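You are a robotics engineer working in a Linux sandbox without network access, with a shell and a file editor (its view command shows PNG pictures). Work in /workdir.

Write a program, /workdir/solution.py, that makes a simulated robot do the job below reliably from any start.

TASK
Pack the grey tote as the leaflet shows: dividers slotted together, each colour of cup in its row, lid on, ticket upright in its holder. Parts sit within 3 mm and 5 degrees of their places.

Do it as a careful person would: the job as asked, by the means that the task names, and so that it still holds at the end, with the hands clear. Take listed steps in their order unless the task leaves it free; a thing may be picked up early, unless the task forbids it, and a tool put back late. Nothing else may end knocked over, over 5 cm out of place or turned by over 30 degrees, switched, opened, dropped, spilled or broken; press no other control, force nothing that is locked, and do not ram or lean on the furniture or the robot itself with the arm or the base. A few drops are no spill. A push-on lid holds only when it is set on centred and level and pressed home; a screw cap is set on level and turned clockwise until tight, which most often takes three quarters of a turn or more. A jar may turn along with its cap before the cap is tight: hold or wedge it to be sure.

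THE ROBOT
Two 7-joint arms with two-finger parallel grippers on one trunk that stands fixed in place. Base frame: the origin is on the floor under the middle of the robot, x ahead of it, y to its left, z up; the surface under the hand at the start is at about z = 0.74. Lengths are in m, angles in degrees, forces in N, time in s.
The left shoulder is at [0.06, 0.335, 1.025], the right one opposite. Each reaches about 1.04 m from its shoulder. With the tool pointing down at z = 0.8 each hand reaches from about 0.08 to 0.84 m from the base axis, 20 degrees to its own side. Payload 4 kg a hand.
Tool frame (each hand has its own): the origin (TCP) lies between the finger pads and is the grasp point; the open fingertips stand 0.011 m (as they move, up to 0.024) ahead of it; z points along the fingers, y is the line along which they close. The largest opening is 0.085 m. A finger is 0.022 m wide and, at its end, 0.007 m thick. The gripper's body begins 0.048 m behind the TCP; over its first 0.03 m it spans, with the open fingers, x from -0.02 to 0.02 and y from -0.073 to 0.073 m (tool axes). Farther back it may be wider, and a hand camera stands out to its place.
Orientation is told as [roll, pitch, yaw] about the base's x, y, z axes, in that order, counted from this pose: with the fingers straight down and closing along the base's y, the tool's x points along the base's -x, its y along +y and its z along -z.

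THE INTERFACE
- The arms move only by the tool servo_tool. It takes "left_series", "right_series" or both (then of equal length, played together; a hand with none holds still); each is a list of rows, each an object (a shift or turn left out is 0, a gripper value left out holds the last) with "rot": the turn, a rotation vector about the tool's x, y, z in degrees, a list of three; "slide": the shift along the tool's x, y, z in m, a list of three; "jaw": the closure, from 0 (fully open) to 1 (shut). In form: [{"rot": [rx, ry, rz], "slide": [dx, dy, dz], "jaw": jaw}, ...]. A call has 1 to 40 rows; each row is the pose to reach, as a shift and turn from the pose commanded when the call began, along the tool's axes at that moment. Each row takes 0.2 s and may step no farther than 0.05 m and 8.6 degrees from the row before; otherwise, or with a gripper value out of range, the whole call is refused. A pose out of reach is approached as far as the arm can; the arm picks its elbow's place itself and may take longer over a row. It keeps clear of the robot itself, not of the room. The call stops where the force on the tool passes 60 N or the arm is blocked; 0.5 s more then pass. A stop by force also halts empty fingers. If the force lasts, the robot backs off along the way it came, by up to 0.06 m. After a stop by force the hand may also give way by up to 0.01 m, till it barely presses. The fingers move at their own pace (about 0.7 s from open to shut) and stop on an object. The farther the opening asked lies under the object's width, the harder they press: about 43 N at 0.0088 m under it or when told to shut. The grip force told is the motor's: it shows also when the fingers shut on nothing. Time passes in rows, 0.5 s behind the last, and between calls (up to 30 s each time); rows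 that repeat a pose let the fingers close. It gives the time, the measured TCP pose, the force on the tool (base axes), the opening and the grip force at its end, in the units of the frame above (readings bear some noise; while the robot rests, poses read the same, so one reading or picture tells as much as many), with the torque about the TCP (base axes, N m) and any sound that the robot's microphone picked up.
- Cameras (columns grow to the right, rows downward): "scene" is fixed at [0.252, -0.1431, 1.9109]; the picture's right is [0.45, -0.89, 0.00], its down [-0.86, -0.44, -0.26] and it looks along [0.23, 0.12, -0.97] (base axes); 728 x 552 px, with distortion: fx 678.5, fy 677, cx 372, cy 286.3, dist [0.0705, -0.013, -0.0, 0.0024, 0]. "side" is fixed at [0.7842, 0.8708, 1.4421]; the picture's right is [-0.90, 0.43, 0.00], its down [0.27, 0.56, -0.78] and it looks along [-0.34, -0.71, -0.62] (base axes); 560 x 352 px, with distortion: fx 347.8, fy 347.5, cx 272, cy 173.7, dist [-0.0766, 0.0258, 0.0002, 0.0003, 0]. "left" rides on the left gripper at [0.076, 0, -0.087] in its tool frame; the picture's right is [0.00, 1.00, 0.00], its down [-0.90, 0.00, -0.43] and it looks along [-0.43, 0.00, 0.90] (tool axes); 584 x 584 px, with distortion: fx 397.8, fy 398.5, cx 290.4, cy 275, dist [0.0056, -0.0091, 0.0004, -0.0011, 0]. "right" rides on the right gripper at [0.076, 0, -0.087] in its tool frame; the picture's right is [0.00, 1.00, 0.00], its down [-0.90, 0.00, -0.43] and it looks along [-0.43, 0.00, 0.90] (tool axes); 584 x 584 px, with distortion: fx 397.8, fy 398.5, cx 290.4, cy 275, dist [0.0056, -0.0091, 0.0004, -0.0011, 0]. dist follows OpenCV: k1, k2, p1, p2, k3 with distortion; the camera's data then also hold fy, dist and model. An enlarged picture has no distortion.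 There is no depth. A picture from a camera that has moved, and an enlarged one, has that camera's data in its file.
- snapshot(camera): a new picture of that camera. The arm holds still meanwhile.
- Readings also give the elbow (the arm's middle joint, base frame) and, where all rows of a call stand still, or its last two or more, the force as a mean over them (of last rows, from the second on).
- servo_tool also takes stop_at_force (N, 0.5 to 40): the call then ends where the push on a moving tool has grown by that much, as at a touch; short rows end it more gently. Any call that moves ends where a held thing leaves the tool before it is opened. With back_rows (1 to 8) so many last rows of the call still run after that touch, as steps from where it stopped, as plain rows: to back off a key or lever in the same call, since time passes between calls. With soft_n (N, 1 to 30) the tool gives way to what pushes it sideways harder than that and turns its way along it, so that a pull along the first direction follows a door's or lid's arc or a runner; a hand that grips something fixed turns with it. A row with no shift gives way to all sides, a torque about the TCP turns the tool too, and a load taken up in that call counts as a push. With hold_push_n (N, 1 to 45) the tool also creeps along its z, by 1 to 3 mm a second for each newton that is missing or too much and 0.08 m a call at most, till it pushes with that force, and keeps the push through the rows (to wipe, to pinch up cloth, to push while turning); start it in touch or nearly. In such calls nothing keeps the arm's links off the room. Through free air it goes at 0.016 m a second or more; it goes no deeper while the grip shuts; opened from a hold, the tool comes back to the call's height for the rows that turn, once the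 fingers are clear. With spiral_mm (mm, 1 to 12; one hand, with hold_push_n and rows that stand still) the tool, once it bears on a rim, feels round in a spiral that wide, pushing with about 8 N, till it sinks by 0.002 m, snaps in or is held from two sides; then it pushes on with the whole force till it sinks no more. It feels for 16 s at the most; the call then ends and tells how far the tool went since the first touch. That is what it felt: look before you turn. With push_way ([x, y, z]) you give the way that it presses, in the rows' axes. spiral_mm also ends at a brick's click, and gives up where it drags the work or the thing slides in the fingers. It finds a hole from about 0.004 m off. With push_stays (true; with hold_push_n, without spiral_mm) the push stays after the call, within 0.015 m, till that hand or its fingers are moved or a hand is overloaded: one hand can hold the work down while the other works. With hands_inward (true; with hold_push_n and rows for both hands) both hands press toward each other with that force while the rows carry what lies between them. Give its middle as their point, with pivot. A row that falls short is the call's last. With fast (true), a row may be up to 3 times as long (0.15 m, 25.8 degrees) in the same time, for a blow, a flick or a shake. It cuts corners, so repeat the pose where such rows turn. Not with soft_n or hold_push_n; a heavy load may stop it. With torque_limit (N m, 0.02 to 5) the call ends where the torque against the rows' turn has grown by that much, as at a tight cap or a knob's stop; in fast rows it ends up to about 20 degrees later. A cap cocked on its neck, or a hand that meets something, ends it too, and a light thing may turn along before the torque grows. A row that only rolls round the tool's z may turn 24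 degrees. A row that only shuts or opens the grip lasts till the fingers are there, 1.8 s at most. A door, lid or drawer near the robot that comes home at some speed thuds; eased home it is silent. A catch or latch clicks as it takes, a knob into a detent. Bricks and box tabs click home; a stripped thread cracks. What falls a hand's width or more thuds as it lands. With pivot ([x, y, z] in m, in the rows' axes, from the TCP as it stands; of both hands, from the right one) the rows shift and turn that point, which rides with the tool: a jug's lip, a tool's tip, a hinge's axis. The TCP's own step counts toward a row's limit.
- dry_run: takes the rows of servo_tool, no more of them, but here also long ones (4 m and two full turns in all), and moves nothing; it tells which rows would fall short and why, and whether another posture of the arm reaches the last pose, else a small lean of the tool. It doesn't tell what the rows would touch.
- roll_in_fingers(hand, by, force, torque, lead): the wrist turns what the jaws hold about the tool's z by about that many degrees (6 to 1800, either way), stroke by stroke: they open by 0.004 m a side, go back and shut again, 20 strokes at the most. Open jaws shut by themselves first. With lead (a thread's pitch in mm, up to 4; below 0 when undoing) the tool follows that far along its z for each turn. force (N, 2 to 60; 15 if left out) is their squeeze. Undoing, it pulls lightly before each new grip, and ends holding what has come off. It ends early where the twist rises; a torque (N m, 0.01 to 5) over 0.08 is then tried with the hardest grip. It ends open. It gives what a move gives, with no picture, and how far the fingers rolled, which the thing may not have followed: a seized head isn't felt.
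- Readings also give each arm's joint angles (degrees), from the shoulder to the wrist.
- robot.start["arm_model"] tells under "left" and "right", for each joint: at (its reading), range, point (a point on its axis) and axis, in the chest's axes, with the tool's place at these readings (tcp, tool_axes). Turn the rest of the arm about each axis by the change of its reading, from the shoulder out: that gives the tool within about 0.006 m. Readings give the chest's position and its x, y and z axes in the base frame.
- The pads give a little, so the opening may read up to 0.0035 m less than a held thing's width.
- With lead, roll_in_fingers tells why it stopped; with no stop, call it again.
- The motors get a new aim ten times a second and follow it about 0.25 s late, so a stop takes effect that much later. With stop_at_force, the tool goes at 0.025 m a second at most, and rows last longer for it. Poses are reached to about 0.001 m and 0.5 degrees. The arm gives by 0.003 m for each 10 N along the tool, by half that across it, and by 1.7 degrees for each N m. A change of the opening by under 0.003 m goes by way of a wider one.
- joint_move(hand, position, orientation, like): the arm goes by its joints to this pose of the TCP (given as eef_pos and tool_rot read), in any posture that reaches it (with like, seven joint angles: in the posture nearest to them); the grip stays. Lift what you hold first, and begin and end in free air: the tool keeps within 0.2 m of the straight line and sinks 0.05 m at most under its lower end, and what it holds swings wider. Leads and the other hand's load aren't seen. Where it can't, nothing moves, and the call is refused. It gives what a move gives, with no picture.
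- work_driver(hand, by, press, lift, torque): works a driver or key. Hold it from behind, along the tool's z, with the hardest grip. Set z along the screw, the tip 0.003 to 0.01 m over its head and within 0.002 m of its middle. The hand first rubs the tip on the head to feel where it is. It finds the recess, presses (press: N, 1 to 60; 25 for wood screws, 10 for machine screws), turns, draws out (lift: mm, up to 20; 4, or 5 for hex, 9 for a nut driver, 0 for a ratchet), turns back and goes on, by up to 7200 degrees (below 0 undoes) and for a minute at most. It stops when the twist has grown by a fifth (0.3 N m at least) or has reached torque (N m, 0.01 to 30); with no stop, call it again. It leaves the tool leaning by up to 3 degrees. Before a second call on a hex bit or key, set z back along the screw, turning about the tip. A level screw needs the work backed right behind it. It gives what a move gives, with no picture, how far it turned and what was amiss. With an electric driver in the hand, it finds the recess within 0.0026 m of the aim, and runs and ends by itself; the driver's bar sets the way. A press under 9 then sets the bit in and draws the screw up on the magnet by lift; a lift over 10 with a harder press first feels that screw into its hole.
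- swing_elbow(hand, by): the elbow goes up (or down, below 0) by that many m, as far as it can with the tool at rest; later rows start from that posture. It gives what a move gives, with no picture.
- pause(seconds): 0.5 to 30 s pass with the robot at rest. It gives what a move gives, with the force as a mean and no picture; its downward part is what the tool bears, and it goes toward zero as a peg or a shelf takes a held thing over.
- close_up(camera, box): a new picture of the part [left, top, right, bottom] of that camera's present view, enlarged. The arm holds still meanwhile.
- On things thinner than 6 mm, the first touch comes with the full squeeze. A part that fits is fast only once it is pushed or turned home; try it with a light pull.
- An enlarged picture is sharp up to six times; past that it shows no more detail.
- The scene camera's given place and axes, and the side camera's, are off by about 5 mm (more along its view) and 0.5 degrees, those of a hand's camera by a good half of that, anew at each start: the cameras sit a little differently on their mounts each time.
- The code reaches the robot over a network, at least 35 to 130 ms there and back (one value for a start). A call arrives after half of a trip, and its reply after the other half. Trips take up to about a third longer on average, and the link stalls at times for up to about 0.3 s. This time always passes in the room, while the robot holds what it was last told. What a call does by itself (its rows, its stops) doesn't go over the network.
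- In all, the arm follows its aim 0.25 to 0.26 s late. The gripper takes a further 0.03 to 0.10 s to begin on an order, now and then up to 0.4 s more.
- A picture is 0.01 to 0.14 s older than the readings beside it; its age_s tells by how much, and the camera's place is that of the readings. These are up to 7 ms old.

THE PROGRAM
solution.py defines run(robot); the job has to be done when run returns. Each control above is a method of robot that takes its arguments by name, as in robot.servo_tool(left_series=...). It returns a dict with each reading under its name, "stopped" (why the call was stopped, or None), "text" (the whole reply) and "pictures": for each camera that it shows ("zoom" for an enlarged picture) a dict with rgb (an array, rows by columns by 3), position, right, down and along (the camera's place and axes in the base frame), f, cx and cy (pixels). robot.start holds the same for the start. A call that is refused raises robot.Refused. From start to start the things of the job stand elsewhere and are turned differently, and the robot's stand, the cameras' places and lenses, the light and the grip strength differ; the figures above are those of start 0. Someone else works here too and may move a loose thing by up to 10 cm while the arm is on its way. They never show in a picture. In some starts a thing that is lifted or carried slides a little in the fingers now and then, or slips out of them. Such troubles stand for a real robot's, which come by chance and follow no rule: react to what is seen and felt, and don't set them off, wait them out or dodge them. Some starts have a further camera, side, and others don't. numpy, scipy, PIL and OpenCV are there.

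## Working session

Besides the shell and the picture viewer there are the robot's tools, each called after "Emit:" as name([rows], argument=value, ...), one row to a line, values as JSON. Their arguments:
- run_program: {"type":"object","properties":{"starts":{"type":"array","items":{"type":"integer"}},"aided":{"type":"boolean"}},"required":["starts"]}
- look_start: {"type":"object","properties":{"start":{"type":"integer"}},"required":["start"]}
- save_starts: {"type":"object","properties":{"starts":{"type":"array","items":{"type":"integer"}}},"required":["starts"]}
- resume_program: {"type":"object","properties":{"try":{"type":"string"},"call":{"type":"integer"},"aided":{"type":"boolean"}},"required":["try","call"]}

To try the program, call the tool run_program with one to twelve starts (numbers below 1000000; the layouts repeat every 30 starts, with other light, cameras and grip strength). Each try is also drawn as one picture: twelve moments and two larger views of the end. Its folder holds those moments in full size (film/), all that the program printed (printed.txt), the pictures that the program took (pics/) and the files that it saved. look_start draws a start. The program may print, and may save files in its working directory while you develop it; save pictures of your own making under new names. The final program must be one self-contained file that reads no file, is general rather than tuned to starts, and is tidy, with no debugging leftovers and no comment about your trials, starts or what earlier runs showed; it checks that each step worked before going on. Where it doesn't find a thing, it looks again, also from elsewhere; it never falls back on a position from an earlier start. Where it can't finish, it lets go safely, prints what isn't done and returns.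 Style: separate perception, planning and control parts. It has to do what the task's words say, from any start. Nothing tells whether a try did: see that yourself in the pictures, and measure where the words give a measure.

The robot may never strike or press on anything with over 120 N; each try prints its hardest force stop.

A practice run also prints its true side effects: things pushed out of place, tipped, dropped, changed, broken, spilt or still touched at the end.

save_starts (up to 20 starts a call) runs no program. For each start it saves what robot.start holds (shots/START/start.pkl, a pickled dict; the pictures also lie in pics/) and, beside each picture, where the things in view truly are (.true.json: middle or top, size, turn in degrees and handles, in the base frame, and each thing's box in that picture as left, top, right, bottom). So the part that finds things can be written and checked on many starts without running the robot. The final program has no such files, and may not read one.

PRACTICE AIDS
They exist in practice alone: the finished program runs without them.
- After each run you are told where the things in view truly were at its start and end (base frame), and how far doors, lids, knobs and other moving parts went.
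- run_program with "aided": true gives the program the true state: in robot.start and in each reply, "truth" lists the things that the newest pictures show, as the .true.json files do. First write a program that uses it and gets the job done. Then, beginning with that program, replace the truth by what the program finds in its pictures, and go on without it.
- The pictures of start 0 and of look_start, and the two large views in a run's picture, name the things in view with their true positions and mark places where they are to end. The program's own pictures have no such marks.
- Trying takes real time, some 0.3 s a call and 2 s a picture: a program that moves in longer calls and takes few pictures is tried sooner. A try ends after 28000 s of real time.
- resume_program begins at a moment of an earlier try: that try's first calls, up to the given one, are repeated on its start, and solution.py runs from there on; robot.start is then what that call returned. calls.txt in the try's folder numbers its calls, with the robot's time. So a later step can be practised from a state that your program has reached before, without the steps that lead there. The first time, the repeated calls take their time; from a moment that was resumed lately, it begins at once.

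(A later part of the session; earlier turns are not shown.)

```bash
cd /workdir && cat src/j_job.py
```

```text
# ================================================================== the job

# How far from its place a part may be seen to sit: at first, and when it has been put in anew.
NEAR, NEAR_ENOUGH = 2 * MM, 2.5 * MM

# ------------------------------------------------------------- looking about


def towards(side, pose, axis):
    """That one of the two directions along an axis of the pose which is nearer to the arm's shoulder."""
    way = unit(pose.R @ axis * (1, 1, 0))
    return way if way @ (SHOULDERS[side] - pose.p) > 0 else -way


def broadside(pose):
    """The twists at which the pose's x axis lies across the picture."""
    return [pose.yaw + np.pi / 2, pose.yaw - np.pi / 2]


class Scout:
    """Keeps the scene up to date by looking."""

    SWEEP = {"left": ((0.78, 0.4), (0.5, 0.52), (0.45, 0.33), (0.58, 0.1)),
             "right": ((0.5, -0.42), (0.82, -0.44), (0.82, -0.12), (0.5, -0.1))}
    SLANTS = ((-0.1, 0, 0), (-0.3, 0.3, 0), (-0.25, -0.3, 0))

    def __init__(self, mover):
        self.mover, self.scene = mover, mover.scene
        self.sweeps = itertools.count()

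    def sweep(self):
        """Pictures of the whole table, each time from somewhat elsewhere."""
        slant, views = self.SLANTS[next(self.sweeps) % len(self.SLANTS)], []
        for side, spots in self.SWEEP.items():
            arm = self.mover.arm(side)
            views += [self.mover.look_at(arm, (*spot, TABLE), 0.48, slant, opening=0.085) for spot in spots]
        return views

    def orbit(self, side):
        """Pictures of the tote from all round, with the hand turned all ways."""
        arm, tote = self.mover.arm(side), self.scene.tote
        ahead, aside = heading(tote.p - SHOULDERS[side]), tote.R[:, 1]
        return [self.mover.look_at(arm, tote(Z * TOTE[2]), distance, aside * slant, [ahead + roll * DEG])
                for roll, distance, slant in ((270, 0.26, 0), (225, 0.33, 0.6), (180, 0.24, 0), (180, 0.42, 0),
                                              (135, 0.33, -0.6), (90, 0.26, 0))]

    def get_bearings(self):
        """Finds the tote, learns from it how the cameras sit, and then finds the parts."""
        scene, views = self.scene, self.sweep()
        scene.leaflet = find_leaflet(views)
        scene.tote = find_tote(views, Ground(cell=3 * MM), find_lid(views))
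        if scene.tote is None or scene.leaflet is None:
            raise Setback("the tote or the leaflet is not in sight")
        close = self.orbit("right") + self.orbit("left")
        mounts = [arm.mount for arm in self.mover.arms.values()]
        fit = fit_edges(views + close, tote_edges, scene.tote, slack(6, 6, 0.3, 0.05, 0.05, 2), 16, mounts)
        for mount in mounts:
            mount.known = fit.good(0.75)
            mount.error = mount.error if mount.known else Pose()
        if not fit.good(0.75):
            raise Setback("the pictures of the tote disagree")
        scene.tote = Pose.flat(*fit.pose.p[:2], TABLE, fit.pose.yaw)
        self.find_holder(views + close)
        self.take_stock(views)

    def find_holder(self, views):
        """Turns the tote's frame so that the ticket holder is on its -y wall."""
        turns = [self.scene.tote, self.scene.tote @ HALF_TURN]
        if not any((holder_darkness(views, tote) or 1) < 0.65 for tote in turns):
            for tote in turns:
                side = "left" if tote.R[1, 1] < 0 else "right"
                views.append(self.mover.look_at(self.mover.arm(side), tote(TICKET_PLACE.p), 0.25, -0.5 * tote.R[:, 1]))
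        self.scene.tote = min(turns, key=lambda tote: holder_darkness(views, tote) or 0.85)

    def take_stock(self, views):
        """Lists anew the parts that are not packed yet."""
        scene, ground = self.scene, Ground()
        dividers = [part for part in find_standing_dividers(views, ground) if not self.within_tote(part)]
        scene.loose = dividers + [part for part in (find_standing_ticket(views, ground), find_lid(views)) if part]
        cups = find_cups(views, ground, scene.large_things())
        scene.loose += [cup for cup in cups if not self.within_tote(cup)]
        scene.border = min([scene.border] + [cup.middle[1] - 0.02 for cup in cups])
        scene.cloth = find_cloth(views)
        things = [part.middle[None] for part in scene.loose if part.upright] + [scene.leaflet(LEAFLET_WEDGE[:2])]
        scene.flats = find_flats(views, np.concatenate(things + [scene.tote(corners(*block(TOTE)))]))

    def within_tote(self, part):
        return (np.abs(self.scene.tote.local(part.middle)[:2]) < TOTE[:2] / 2 + 0.01).all()

    def look_again(self):
        views = self.sweep()
        self.follow_tote(self.mover.arm("right"), views[-1])
        self.take_stock(views)

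    def parts(self, name):
        """The loose parts of this name; looks for them if none is known."""
        if not self.scene.parts(name):
            self.look_again()
        if not self.scene.parts(name):
            raise Setback(f"no {name} is in sight")
        return self.scene.parts(name)

    def follow_tote(self, arm, view):
        """Measures the tote in this view, or else from higher up; tells whether the view sufficed."""
        scene = self.scene
        tote = track_tote([view], scene.tote, scene.covered)
        if tote is not None:
            scene.move_tote(tote)
            return True
        self.look_at_tote(arm)
        return False

    def look_at_tote(self, arm, distance=0.36, twists=None):
        scene = self.scene
        views = [self.mover.look_at(arm, scene.tote(Z * TOTE[2]), distance, twists=twists)]
        ground = Ground(scene.tote.p, (0.3, 0.3), 3 * MM)
        found = find_tote(views, ground, None, scene.tote.yaw + np.arange(-45, 46, 2.5) * DEG)
        tote = found and track_tote(views, found, scene.covered)
        if tote is None:
            raise Setback("the tote is not in sight")
        scene.move_tote(tote)

    def close_views(self, arm, part):
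        """Views from which a loose part can be measured well."""
        if part.kind == "cup":
            return [] if part.upright else [self.mover.look_at(arm, part.middle, 0.22)]
        across = towards(arm.side, part.pose, Y)
        slants = {"ticket": (0.5, -0.4), "lid": (0.5, -0.1)}.get(part.kind, (0,))
        return [self.mover.look_at(arm, part.middle, 0.22 if part.kind == "ticket" else 0.3, across * slant,
                                   broadside(part.pose)) for slant in slants]

    def measure(self, part, views):
        """Updates the part's pose from close views; gives the shift from its old pose."""
        pose = remeasure(part, views)
        if pose is None:
            self.scene.remove(part)
            self.look_again()
            raise Setback(f"the {part.name} is no longer where it was")
        shift, part.pose = pose @ part.pose.inverse(), pose
        return shift

    def inspect(self, part):
        """Measures a packed part against the tote; forgets it if it is not in its place."""
        arm = self.mover.arm_at(self.scene.tote.p)
        if part.kind in DIVIDERS:
            slant = 0.9 * towards(arm.side, part.pose, Y)
            views = [self.mover.look_at(arm, part.middle, 0.3, slant, broadside(part.pose))]
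        elif part.kind != "cup":
            views = self.close_views(arm, part)
        elif norm((arm.tool.p - part.middle)[:2]) < 0.015:
            views = [arm.look()]
        else:
            views = [self.mover.look_at(arm, part.middle, 0.22)]
        if part.kind != "lid":
            self.follow_tote(arm, views[-1])
        pose = find_packed(part, views, self.scene.tote @ part.place)
        if pose is None:
            self.scene.remove(part)
            self.look_again()
            raise Setback(f"the {part.name} is not in its place")
        if part.kind == "lid" and pose.p[2] - TABLE - LID_PLACE.p[2] < NEAR:
            self.scene.move_tote(Pose.flat(*pose.p[:2], TABLE, pose.yaw))
        part.pose = pose

    def survey_cups(self):
        """Measures all packed cups from high over the tote; gives those that it cannot make out."""
        scene, arm = self.scene, self.mover.arm_at(self.scene.tote.p)
        views = [self.mover.look_at(arm, scene.tote((x, 0, TOTE[2])), 0.27, twists=broadside(scene.tote))
                 for x in (-0.04, 0.04)]
        self.follow_tote(arm, views[-1])
        scene.move_tote(track_tote(views, scene.tote, False) or scene.tote)
        unseen = []
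        for cup in [part for part in scene.packed if part.kind == "cup"]:
            pose = find_packed(cup, views, scene.tote @ cup.place)
            cup.pose = pose or cup.pose
            unseen += [] if pose else [cup]
        return unseen


# ------------------------------------------------------------------- packing


class Packer:
    """Does the job's steps; each one checks its own outcome."""

    def __init__(self, robot):
        self.scene = Scene()
        self.mover = Mover(robot, self.scene)
        self.scout = Scout(self.mover)
        self.errand, self.bound_for, self.failed = None, None, []

    def steps(self):
        yield "the first look round", self.begin
        for kind, place in DIVIDER_PLACES:
            yield f"a {kind}", functools.partial(self.pack, kind, place, self.slot_divider)
        for colour, place in CUP_PLACES:
            yield f"a {colour} cup", functools.partial(self.pack, f"{colour} cup", place, self.stand_cup)
        yield "the check of the cups", self.check_cups
        yield "the lid", functools.partial(self.pack, "lid", LID_PLACE, self.put_lid_on)
        yield "the ticket", functools.partial(self.pack, "ticket", TICKET_PLACE, self.slide_ticket_in)

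    def begin(self):
        for arm in self.mover.arms.values():
            self.mover.park(arm)
            arm.raise_elbow()
        self.scout.get_bearings()

    def pack(self, name, place, put_in):
        """Sees to it that a part of this name sits in this place; one that sits badly is put in anew."""
        for within in (NEAR, NEAR, NEAR_ENOUGH):
            if self.sits(place, within):
                return
            self.fill(name, place, put_in)
        if not self.sits(place, NEAR_ENOUGH):
            raise Setback(f"the {name} does not come to sit in its place")

    def fill(self, name, place, put_in):
        transfer = self.choose(name, place)
        arm = self.take(transfer, place)
        put_in(arm, transfer.put)
        self.release(arm, place)

    def sits(self, place, within):
        part = self.scene.occupant(place)
        if part is None:
            return False
        self.scout.inspect(part)
        if part.kind in DIVIDERS and not self.scene.seated(part, within):
            self.tamp(part)
        return self.scene.seated(part, within)

    def check_cups(self):
        unseen = self.scout.survey_cups()
        for colour, place in CUP_PLACES:
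            cup = self.scene.occupant(place)
            if cup is None or cup in unseen or not self.scene.seated(cup, NEAR_ENOUGH):
                self.pack(f"{colour} cup", place, self.stand_cup)

    def choose(self, name, place):
        """Plans the transfer to a place, with put in the tote's frame; brings a cup within reach first."""
        for _ in range(5):
            occupant, goal = self.scene.occupant(place), self.scene.tote @ place
            parts = [occupant] if occupant else self.scout.parts(name)
            kind, standing = parts[0].kind, [part for part in parts if part.upright]
            transfer = standing and plan_transfer(self.scene, standing, GRIPS[kind], stances(kind, goal), self.failed)
            if transfer:
                return replace(transfer, put=self.scene.tote.inverse() @ transfer.put)
            transfer = kind == "cup" and plan_staging(self.scene, parts, goal, self.failed)
            if not transfer:
                break
            self.set_down(self.take(transfer), transfer.put)
        self.scout.look_again()
        raise Setback(f"no arm can bring a {name} to its place")

    # ---- taking and leaving

    def take(self, transfer, place=None):
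        """Measures a part from close by, grips it and lifts it clear."""
        self.errand, self.bound_for = transfer, place
        arm, part, grip = self.mover.arm(transfer.side), transfer.part, transfer.grip
        views = self.scout.close_views(arm, part)
        if views:
            transfer.taken = self.scout.measure(part, views) @ transfer.taken
        self.mover.hover(arm, transfer.taken @ grip.tool, grip.free)
        transfer.taken = self.scout.measure(part, views + [arm.look()]) @ transfer.taken
        goal = transfer.taken @ grip.tool
        clearance = np.concatenate(part.solids)[:, 2].max() + 6 * MM - goal(bulk(grip.free))[:, 2].min()
        if arm.lower(goal, clearance, 6) > 3 * MM:
            raise Setback(f"the fingers met something on their way to the {part.name}")
        arm.settle(goal)
        arm.grip = grip
        arm.set_fingers(grip.hold)
        if not arm.holds():
            raise Setback(f"the fingers missed the {part.name}")
        self.scene.remove(part)
        arm.load = Part(part.kind, grip.tool.inverse(), part.colour)
        self.mover.lift(arm)
        arm.check_hold()
        return arm

    def release(self, arm, place=None):
        """Lets go of the load and lifts the hand."""
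        self.scene.add(replace(arm.load, pose=arm.tool @ arm.load.pose, place=place))
        arm.load = self.errand = None
        self.free(arm)

    def free(self, arm):
        grip, arm.grip = arm.grip, None
        if grip is not None:
            arm.set_fingers(grip.free)
        self.mover.lift(arm)

    def set_down(self, arm, pose, place=None):
        """Leaves the load at this pose; a plate has to find the gap between its pegs."""
        goal = (pose @ arm.grip.tool).shifted(-Z * 1.5 * MM)
        self.mover.hover(arm, goal)
        arm.check_hold()
        if arm.lower(goal, 0.028, 10 if arm.load.kind in DIVIDERS else 4) > 9 * MM and arm.load.kind in PLATES:
            arm.thread(goal, pose.R[:, 1], 4, 9 * MM)
        self.release(arm, place)

    def bring(self, arm, put):
        """Brings the load over its place in the tote, which is measured from there; gives the last view."""
        for _ in range(3):
            self.mover.hover(arm, self.scene.tote @ put @ arm.grip.tool)
            arm.check_hold()
            view = arm.look()
            if self.scout.follow_tote(arm, view.without(arm.tool(arm.load.solids[0]))):
                return view
        raise Setback("the tote does not stay in place")

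    # ---- putting each kind of part in

    def slot_divider(self, arm, put):
        self.bring(arm, put)
        goal = (self.scene.tote @ put @ arm.grip.tool).shifted(-Z * 2 * MM)
        if arm.lower(goal, TOTE[2] + 8 * MM, 15) > 14 * MM:
            raise Setback(f"the {arm.load.name} does not go in")
        arm.press(15)

    def tamp(self, divider):
        """Presses a divider home with the shut fingertips, and takes its height from them."""
        transfer = plan_transfer(self.scene, [divider], TAMPERS, stances(divider.kind, divider.pose), ())
        if transfer:
            arm, home = self.mover.arm(transfer.side), self.scene.tote @ divider.place
            goal = Pose.flat(*home.p, transfer.taken.yaw) @ transfer.grip.tool
            self.mover.hover(arm, goal, 0.0)
            arm.lower(goal.shifted(-Z * 2 * MM), 0.035, 8)
            divider.pose = home.shifted(Z * (arm.press(20, 12) - goal.p[2]))
            self.mover.lift(arm)

    def stand_cup(self, arm, put):
        view = self.bring(arm, put)
        expected = arm.tool @ arm.load.pose
        seen = held_cup(view, expected)
        foot = arm.tool.R.T @ (seen(Z * 0.01) - expected(Z * 0.01))
        goal = (self.scene.tote @ put @ arm.grip.tool @ Pose(-foot)).shifted(Z * MM)
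        if arm.lower(goal, TOTE[2] + 3 * MM, 4) > 8 * MM:
            raise Setback(f"the {arm.load.name} does not go in")
        arm.settle(Pose((*goal.p[:2], arm.tool.p[2]), goal.R))

    def put_lid_on(self, arm, put):
        """The lid blinds its hand's camera; if it has been on before, the other hand looks for the tote."""
        if self.errand.part.place:
            self.scout.look_at_tote(self.mover.arm(opposite(arm.side)))
            self.mover.arm(arm.side)
        goal = self.scene.tote @ put @ arm.grip.tool
        self.mover.hover(arm, goal)
        arm.check_hold()
        arm.lower(goal.shifted(-Z * 3 * MM), 0.02, 15)
        arm.press(25)

    def slide_ticket_in(self, arm, put):
        """Takes the ticket down past the lid's edge at a distance, and then along the tote's wall."""
        self.scout.look_at_tote(arm, 0.3, [lean_and_twist(arm.side, self.scene.tote @ put @ arm.grip.tool)[1]])
        tote, upright = self.scene.tote, Pose.flat(*put.p, put.yaw)
        goal = (tote @ upright @ arm.grip.tool).shifted(tote.R @ (0, -0.4 * MM, -MM))
        rim = HOLDER_HIGH[2] - put.p[2] + MM
        beside = goal.shifted(tote.R @ (0, -3 * MM, rim + MM))
        self.mover.hover(arm, beside)
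        arm.check_hold()
        if arm.lower(beside.shifted(Z * 0.012), 0.028, 3.5) < 0.008:
            arm.feel(beside, 3.5, 3 * MM)
            if arm.thread(goal, tote.R[:, 0], 5, rim - 8 * MM):
                arm.feel(tote @ put @ arm.grip.tool, 4, 3 * MM)
                return
        raise Setback("the ticket does not go in")

    # ---- after a setback

    def regroup(self, trouble):
        """Empties the hands: what they still hold, maybe askew by now, goes back to where it came from."""
        errand, self.errand = self.errand, None
        if errand and not isinstance(trouble, Lost):
            self.failed.append(errand)
        for arm in self.mover.arms.values():
            if arm.may_hold() and not isinstance(trouble, Lost):
                self.mover.lift(arm, spare=0.04)
                self.set_down(arm, errand.taken, errand.part.place)
            elif arm.load:
                self.write_off(arm, errand)
            self.free(arm)

    def write_off(self, arm, errand):
        """Notes where a lost part has most likely come down."""
        spot, arm.load = (arm.tool @ arm.load.pose).p, None
        self.free(arm)
        if norm((spot - errand.taken.p)[:2]) < 0.03:
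            self.scene.add(errand.part)
        elif self.bound_for and norm((spot - self.scene.tote(self.bound_for.p))[:2]) < 0.02:
            self.scene.add(replace(errand.part, pose=self.scene.tote @ self.bound_for, place=self.bound_for))
        else:
            self.scout.look_again()

    def attempt(self, name, step):
        """Tries a step until it works or has failed too often; tells whether it worked."""
        self.failed = []
        for _ in range(6):
            try:
                step()
                return True
            except Setback as trouble:
                print(f"{name}: {trouble}")
                self.recover(trouble)
        return False

    def recover(self, trouble):
        try:
            self.regroup(trouble)
        except Setback as more:
            print(f"while recovering: {more}")
            for arm in self.mover.arms.values():
                if arm.may_hold():
                    arm.feel(Pose((*arm.tool.p[:2], TABLE), arm.tool.R), 3)
                arm.load = None
                self.free(arm)

    def withdraw(self):
        for arm in self.mover.arms.values():
            try:
                self.mover.park(arm)
            except Setback as trouble:
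                print(f"parking: {trouble}")


def run(robot):
    packer = Packer(robot)
    steps = list(packer.steps())
    while steps and packer.attempt(*steps[0]):
        steps.pop(0)
    packer.withdraw()
    print("Not done: " + ", ".join(name for name, _ in steps) if steps else "The tote is packed.")
```

```bash
cd /workdir && cat src/e_plan.py
```

```text
# ================================================================= planning
# -------------------------------------------------------------------- reach

SHOULDERS = {"left": np.array([0.06, 0.335, 1.025]), "right": np.array([0.06, -0.335, 1.025])}
UPPER_ARM, FOREARM, WRIST = 0.421, 0.3143, 0.3095
CRUISE = TABLE + 0.09


def opposite(side):
    return "right" if side == "left" else "left"


def wrist(tool):
    return tool.p - WRIST * tool.R[:, 2]


def strain(side, tool, give=0.0):
    """How awkward a tool pose is for an arm with its elbow up: 0 is easy, inf is out of reach."""
    arm = wrist(tool) - SHOULDERS[side]
    length = norm(arm)
    if not 0.258 - 0.01 * give < length < 0.732 + 0.002 * give:
        return np.inf
    way = arm / length
    along = (UPPER_ARM ** 2 - FOREARM ** 2 + length ** 2) / (2 * length)
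    forearm = unit(arm - way * along - unit(Z - way[2] * way) * np.sqrt(UPPER_ARM ** 2 - along ** 2))
    x, y, z = forearm @ tool.R
    bend, roll = np.arccos(np.clip(z, -1, 1)) / DEG, abs(np.arctan2(y, x)) / DEG
    square = unit(tool.R @ (y, -x, 0)) @ unit(np.array([-way[1], way[0], 0]))
    if not 18 - 10 * give < bend < 110 + 5 * give or roll > 145 + 25 * give or square < 0.35 - 0.3 * give:
        return np.inf
    return (max(0, length - 0.70) * 30 + max(0, 0.30 - length) * 15 + max(0, roll - 90) / 70
            + max(0, bend - 100) / 20 + max(0, 35 - bend) / 30 + max(0, 0.8 - square))


def bearing(side, tool):
    """Heading from the shoulder to the wrist."""
    return heading(wrist(tool) - SHOULDERS[side])


def pointing(twist, lean=(0, 0, 0)):
    """Tool axes: pointing down, twisted about the vertical, then leant."""
    return turn(lean) @ turn(Z * twist) @ DOWN


def lean_and_twist(side, tool):
    """Inverse of pointing; the twist is unwrapped to the range that the wrist can roll through."""
    lean = swing(Z, -tool.R[:, 2])
    twist, ahead = heading((turn(-lean) @ tool.R @ DOWN)[:, 0]), bearing(side, tool)
    return lean, ahead + (twist - ahead) % (2 * np.pi)


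def path(side, start, twist, goals, stride, swivel):
    """Tool poses, no farther apart than stride and swivel, from a start with about this twist by way of the goals."""
    lean, start_twist = lean_and_twist(side, start)
    here = np.array([*start.p, *lean, twist + wrap(start_twist - twist)])
    for goal in goals:
        lean, twist = lean_and_twist(side, goal)
        leg = np.array([*goal.p, *lean, twist]) - here
        count = max(1, int(np.ceil(max(norm(leg[:3]) / stride, (norm(leg[3:6]) + abs(leg[6])) / swivel))))
        for _ in range(count):
            here = here + leg / count
            yield Pose(here[:3], pointing(here[6], here[3:6]))


PARKS = {"left": Pose((0.28, 0.58, 1.0), pointing(225 * DEG)), "right": Pose((0.36, -0.38, 0.98), pointing(170 * DEG))}

# ---------------------------------------------------------------- clearance


def cloud(points, spacing):
    """Points along all lines between the corners of a convex thing."""
    lines = [np.linspace(a, b, int(norm(b - a) / spacing) + 2) for a, b in itertools.combinations(points, 2)]
    lines = np.concatenate(lines)
    return lines[np.unique(np.round(lines / spacing), axis=0, return_index=True)[1]]


@functools.lru_cache(maxsize=None)
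def hand_clouds(opening):
    """Points of the fingers and of the rest of the hand."""
    parts = hand_parts(opening)
    return [np.concatenate([np.concatenate([part, cloud(part, spacing)]) for part in group])
            for group, spacing in ((parts[:4], 4 * MM), (parts[4:], 10 * MM))]


def bulk(opening, load=None):
    """Points of the hand and of the part that it holds, whose pose is in the tool frame."""
    held = [] if load is None else [points if len(points) > 8 else cloud(points, 0.015) for points in load.solids]
    return np.concatenate(hand_clouds(round(opening, 2)) + held)


class Terrain:
    """The height of what stands on the table, with margins of several widths.

    Room to the right of the last cup is not counted on, so the wrist stays left of border.
    """

    CELL, LOW, SHAPE = 2 * MM, np.array([0.1, -0.9]), (560, 900)
    MARGINS = (1, 2, 4, 8, 14)

    def __init__(self, solids, leaflet, cloth, border):
        height = np.zeros(self.SHAPE, np.float32)
        for points in sorted(solids, key=lambda points: points[:, 2].max()):
            outline = cv2.convexHull(self.cells(points)[:, ::-1].astype(np.int32))
            cv2.fillConvexPoly(height, outline, float(points[:, 2].max()))
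        if len(cloth):
            cells = tuple(self.cells(cloth).T)
            height[cells] = np.maximum(height[cells], TABLE + 0.045)
        if leaflet is not None:
            places = self.LOW + np.moveaxis(np.indices(self.SHAPE), 0, -1) * self.CELL
            local = (places - leaflet.p[:2]) @ leaflet.R[:2, :2]
            under = (local[..., 0] > -0.005) & (local[..., 0] < 0.2) & (np.abs(local[..., 1]) < LEAFLET[1] / 2 + 0.01)
            slope = TABLE + np.minimum((local[..., 0] + 0.012) / LEAFLET[0], 1.05) * LEAFLET[2]
            height = np.maximum(height, (slope * under).astype(np.float32))
        self.widened = [cv2.dilate(height, disc(margin, 1)) for margin in self.MARGINS]
        self.border = border

    def cells(self, points):
        return np.clip(np.round((points[:, :2] - self.LOW) / self.CELL).astype(int), 0, np.array(self.SHAPE) - 1)

    def room(self, points, floor=CRUISE - 0.01):
        """The widest margin that these points keep from all things; 0 if they touch one or the floor."""
        if points[:, 2].min() < floor:
            return 0.0
        cells, room = tuple(self.cells(points).T), 0.0
        for margin, height in zip(self.MARGINS, self.widened):
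            if (points[:, 2] - height[cells]).min() < margin * self.CELL * 0.6:
                break
            room = margin * self.CELL
        return room

    def strain(self, side, tool, give=0.0):
        """An arm's strain, raised where its hand comes near the parked one."""
        apart = min(norm((point - PARKS[opposite(side)].p)[:2]) for point in (tool.p, wrist(tool)))
        if wrist(tool)[1] < self.border - 0.02 * give or apart < 0.28 - 0.03 * give:
            return np.inf
        return strain(side, tool, give) + 3 * max(0, 0.45 - apart)

    def crowding(self, tool, opening):
        """A cost for a hand that has little room down among the things; inf for none."""
        fingers, body = hand_clouds(opening)
        rooms = self.room(tool(fingers), TABLE + 4 * MM), self.room(tool(body), TABLE + BOARD + 0.01)
        return 2 * MM / rooms[0] + 4 * MM / rooms[1] if min(rooms) else np.inf

    def hover(self, tool, points):
        """The lowest pose straight over this one that is clear of all things."""
        tool = tool.shifted(Z * max(0, CRUISE - tool(points)[:, 2].min()))
        raised = (tool.shifted(Z * height) for height in np.arange(0, 0.08, 0.005))
        return next((pose for pose in raised if self.room(pose(points)) > 0.02), tool)


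def route(side, start, twist, goal, terrain, points):
    """Waypoints that take the hand, given as points, to the goal in the clear; None if there are none.

    An arm that begins in a pose which would not be planned gets a short stretch to come out of it.
    """
    least = max(2 * MM, min(16 * MM, terrain.room(start(points)), terrain.room(goal(points))))
    stretch = 0.15 if terrain.strain(side, start, 0.5) == np.inf else 0.0

    def passable(way):
        return all((norm(step.p - start.p) < stretch or terrain.strain(side, step, 1) < np.inf)
                   and terrain.room(step(points)) >= least for step in path(side, start, twist, way, 0.02, 8 * DEG))

    def raised(pose, height, back=0.0):
        return pose.shifted(Z * max(0, height - pose.p[2]) - level(bearing(side, pose)) * back)

    ways = [[goal]]
    for back in (0, 0.04, 0.12):
        ways += [[raised(start, height, back), raised(goal, height, back), goal] for height in (0.89, 0.94, 1.0)]
    midway = pointing((twist + lean_and_twist(side, goal)[1]) / 2)
    for ahead in ((bearing(side, start) + bearing(side, goal)) / 2, 0):
        middle = SHOULDERS[side] + level(ahead) * 0.48
        ways += [[raised(start, 0.9, back), Pose((*middle[:2], height), midway), raised(goal, 0.9, back), goal]
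                 for back in (0, 0.03) for height in (0.93, 1.05)]
    return next(filter(passable, ways), None)


# --------------------------------------------------------------- viewpoints

SIGHT = CAMERA.R @ unit(np.array([0, -0.22, 1]))


def viewpoints(side, now, target, distance, terrain, points, slant=(0, 0, 0), twists=None):
    """Tool poses, the best first, from which the camera has the target in the free part of its picture.

    slant is the wished level offset of the camera per unit of height over the
    target; twists are the wished twists (the present one if left out).
    """
    wished, back = unit(Z + slant), unit((SHOULDERS[side] - target) * (1, 1, 0))
    present = lean_and_twist(side, now)[1]
    across = np.cross(Z, back)
    ways = [unit(wished + back * b + across * a) for b in (0, 0.2, 0.45, 0.8, 1.3, -0.25) for a in (0, -0.3, 0.3, 0.7)]
    options = []
    for way, roll in itertools.product(ways, np.arange(45, 316, 22.5) * DEG):
        angle = heading(-back) + roll
        axes = pointing(angle, swing(pointing(angle) @ SIGHT, -way))
        tool = Pose(target + way * distance - axes @ CAMERA.p, axes)
        turning = 0.2 * abs(angle - present) if twists is None else min(abs(wrap(angle - np.array(twists))))
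        options.append((4 * angle_between(way, wished) + turning + terrain.strain(side, tool), tool))
    options.sort(key=lambda option: option[0])
    return (tool for cost, tool in options if cost < np.inf and terrain.room(tool(points)) >= 16 * MM)


# ---------------------------------------------------------------- the scene

TOTE_WALLS = [corners(np.where(out > 0, TOTE / 2 - TOTE_WALL, -TOTE / 2) * (1, 1, 0),
                      np.where(out < 0, TOTE_WALL - TOTE / 2, TOTE * (0.5, 0.5, 1))) for out in (X, -X, Y, -Y)]
LEAFLET_WEDGE = np.array([(x, y, z) for x, z in ((0, 0), (1, 1), (1.2, 0)) for y in (-0.5, 0.5)]) * LEAFLET


@dataclass
class Scene:
    """What is known of the table."""
    tote: Pose = None
    leaflet: Pose = None
    loose: list = field(default_factory=list)
    packed: list = field(default_factory=list)
    cloth: np.ndarray = ()
    flats: list = ()
    border: float = -0.4

    @property
    def covered(self):
        return any(part.kind == "lid" for part in self.packed)

    def parts(self, name):
        return [part for part in self.loose if name in (part.name, part.kind)]

    def occupant(self, place):
        return next((part for part in self.packed if part.place is place), None)

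    def add(self, part):
        (self.packed if part.place else self.loose).append(part)

    def remove(self, part):
        (self.packed if part.place else self.loose).remove(part)

    def seated(self, part, within):
        """Whether a packed part's middle lies within this distance of its place, and it stands straight."""
        meant = replace(part, pose=self.tote @ part.place)
        return norm(part.middle - meant.middle) < within and norm(meant.pose.step_to(part.pose)[3:]) < 3.5 * DEG

    def move_tote(self, pose):
        for part in self.packed:
            part.pose = pose @ self.tote.inverse() @ part.pose
        self.tote = pose

    def terrain(self, without=None):
        solids = [points for part in self.loose + self.packed if part is not without for points in part.solids]
        if self.tote is not None:
            solids += [self.tote(points) for points in TOTE_WALLS + [corners(HOLDER_LOW, HOLDER_HIGH)]]
        if self.leaflet is None:
            solids.append(corners((0.7, -0.5, TABLE), (1.2, 0.5, TABLE + LEAFLET[2])))
        return Terrain(solids, self.leaflet, self.cloth, self.border)

    def large_things(self):
        """Solids whose images are not to be searched for cups."""
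        things = [part.solids[0] for part in self.parts("lid")]
        things += [] if self.tote is None else [self.tote(corners(*block(TOTE)))]
        return things + ([] if self.leaflet is None else [self.leaflet(LEAFLET_WEDGE)])


# -------------------------------------------------------------------- grips


@dataclass(eq=False)
class Grip:
    """A way to hold a part: the tool's pose in the part's frame and the fingers' openings."""
    tool: Pose
    free: float
    hold: float
    reads: tuple
    cost: float
    sunk: float = 0.0


def tool_at(spot, behind, pitch, opening):
    """The tool pose, pitched about the closing line, that has the spot so far behind its fingertips."""
    axes = turn(Y * pitch) @ DOWN
    return Pose(spot - axes[:, 2] * (fingertip(opening) - behind), axes)


def signed(*angles):
    return sorted({sign * angle * DEG for angle in angles for sign in (-1, 1)}, key=abs)


def edge_grips(top, width, depth, offsets, free, reads):
    """Grips from above on something upright, whose fingertips reach depth under its top."""
    return [Grip(tool_at(np.array([offset, 0, top - depth + 0.011 * abs(np.sin(pitch))]), 0, pitch, width),
                 free, max(0, width - 0.009), reads, 1.5 * abs(pitch) + 25 * abs(offset + 0.008 * np.sin(pitch)))
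            for pitch in signed(0, 10, 20, 30, 38) for offset in np.array(offsets) * MM - 0.008 * np.sin(pitch)]


# The cells leave no room for fingers beside a cup, so it goes in on fingers spread within it.
INNER_GRIPS = [Grip(tool_at(Z * 0.033, 0.0205 - 0.011 * abs(pitch), pitch, 0), 0.0, 0.0167, (0.006, 0.016),
                    3 * abs(pitch), 0.033) for pitch in signed(0, 8, 16)]
OUTER_GRIPS = [Grip(tool_at(Z * 0.03, 0.007, pitch, 0.044), 0.06, 0.038, (0.04, 0.048), 0.5)
               for pitch in signed(0, 20, 33, 45, 57, 70, 87, 110, 135, 155)]
GRIPS = {
    "long divider": edge_grips(LONG[2], LONG[1], 0.024, (0, -25, 25), 0.012, (0.0015, 0.0045)),
    "short divider": edge_grips(SHORT[2], SHORT[1], 0.024, (0,), 0.012, (0.0015, 0.0045)),
    "cup": INNER_GRIPS,
    "lid": edge_grips(LID[2] + HANDLE[2], HANDLE[1], 0.0145, (0, -15, 15), 0.034, (0.011, 0.016)),
    "ticket": edge_grips(TICKET[2], TICKET[1], 0.016, (0,), 0.014, (0.0005, 0.003))}
# Not grips, but shut fingertips that rest across a divider's top.
TAMPERS = [Grip(Pose.flat(0, 0, LONG[2], np.pi / 2) @ tool_at(0 * Z, 0, pitch, 0), 0.0, 0.0, (), abs(pitch))
           for pitch in signed(0, 10, 20)]


def stances(kind, pose):
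    """The poses that a part of this kind cannot be told from."""
    count = 16 if kind == "cup" and abs(pose.R[2, 2]) > 0.9 else 2
    return [pose @ Pose.flat(0, 0, 0, 2 * np.pi * k / count) for k in range(count)]


# ---------------------------------------------------------------- transfers


@dataclass
class Transfer:
    """Which arm takes which part with which grip, and the stances in which it is taken and put."""
    cost: float
    side: str
    part: Part
    grip: Grip
    taken: Pose
    put: Pose


def easiest(side, poses, grip, terrain):
    """Cost and choice of the pose in which a part is easiest to get at with this grip."""
    options = []
    for pose in poses:
        tool = pose @ grip.tool
        cost = terrain.strain(side, tool.shifted(Z * 0.08))
        if cost < np.inf:
            options.append((max(cost, terrain.strain(side, tool)), pose))
    best = np.inf, None
    for cost, pose in sorted(options, key=lambda option: option[0]):
        if cost >= best[0] - 0.1:
            break
        best = min(best, (cost + terrain.crowding(pose @ grip.tool, grip.free), pose), key=lambda option: option[0])
    return best


def plan_transfer(scene, parts, grips, places, failed):
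    """The cheapest transfer of one of the parts to one of the places; None if there is none.

    The failed transfers make their like dearer.
    """
    around_places = scene.terrain(without=parts[0] if len(parts) == 1 else None)
    putting = functools.cache(lambda side, grip: easiest(side, places, grip, around_places))
    best = None
    for part in parts:
        terrain = scene.terrain(without=part)
        for side, grip in itertools.product(SHOULDERS, grips):
            cost, taken = easiest(side, stances(part.kind, part.pose), grip, terrain)
            cost += grip.cost + sum(0.3 * (old.side == side) + 0.3 * (old.grip is grip) + 0.5
                                    for old in failed if norm(old.part.middle - part.middle) < 0.02)
            limit = np.inf if best is None else best.cost
            if cost < limit and cost + putting(side, grip)[0] < limit:
                best = Transfer(cost + putting(side, grip)[0], side, part, grip, taken, putting(side, grip)[1])
    return best


def staging_spots(scene, place):
    """Free flat spots from which a standing cup can be taken to this place, the handiest first."""
    terrain = scene.terrain()
    ways = [(side, grip) for side, grip in itertools.product(SHOULDERS, INNER_GRIPS)
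            if easiest(side, stances("cup", place), grip, terrain)[0] < np.inf]
    spots = []
    for spot in scene.flats:
        if terrain.room(spot + circle(0.03, 0.02, 12), TABLE) >= 16 * MM:
            poses = stances("cup", Pose(spot))[::4]
            cost = min((grip.cost + terrain.strain(side, (pose @ grip.tool).shifted(Z * 0.08))
                        for side, grip in ways for pose in poses), default=np.inf)
            spots.append((cost + abs(spot[1] + 0.2), spot))
    chosen = []
    for cost, spot in sorted(spots, key=lambda item: item[0]):
        if cost < np.inf and len(chosen) < 10 and all(norm(spot - rival) > 0.055 for rival in chosen):
            chosen.append(spot)
    return chosen


def plan_staging(scene, cups, place, failed):
    """A transfer that makes one of the cups easier to take to its place; None if there is none."""
    spots = staging_spots(scene, place)
    standing = [pose for spot in spots for pose in stances("cup", Pose(spot))[::2]]
    lying = [pose for spot in spots for yaw in (150, 180, 210)
             for pose in stances("cup", Pose.flat(*spot, yaw * DEG) @ ON_ITS_SIDE)]
    upright = [cup for cup in cups if cup.upright]
    return ((upright and plan_transfer(scene, upright, INNER_GRIPS, standing, failed))
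            or plan_transfer(scene, cups, OUTER_GRIPS, standing, failed)
            or plan_transfer(scene, cups, OUTER_GRIPS, lying, failed))
```

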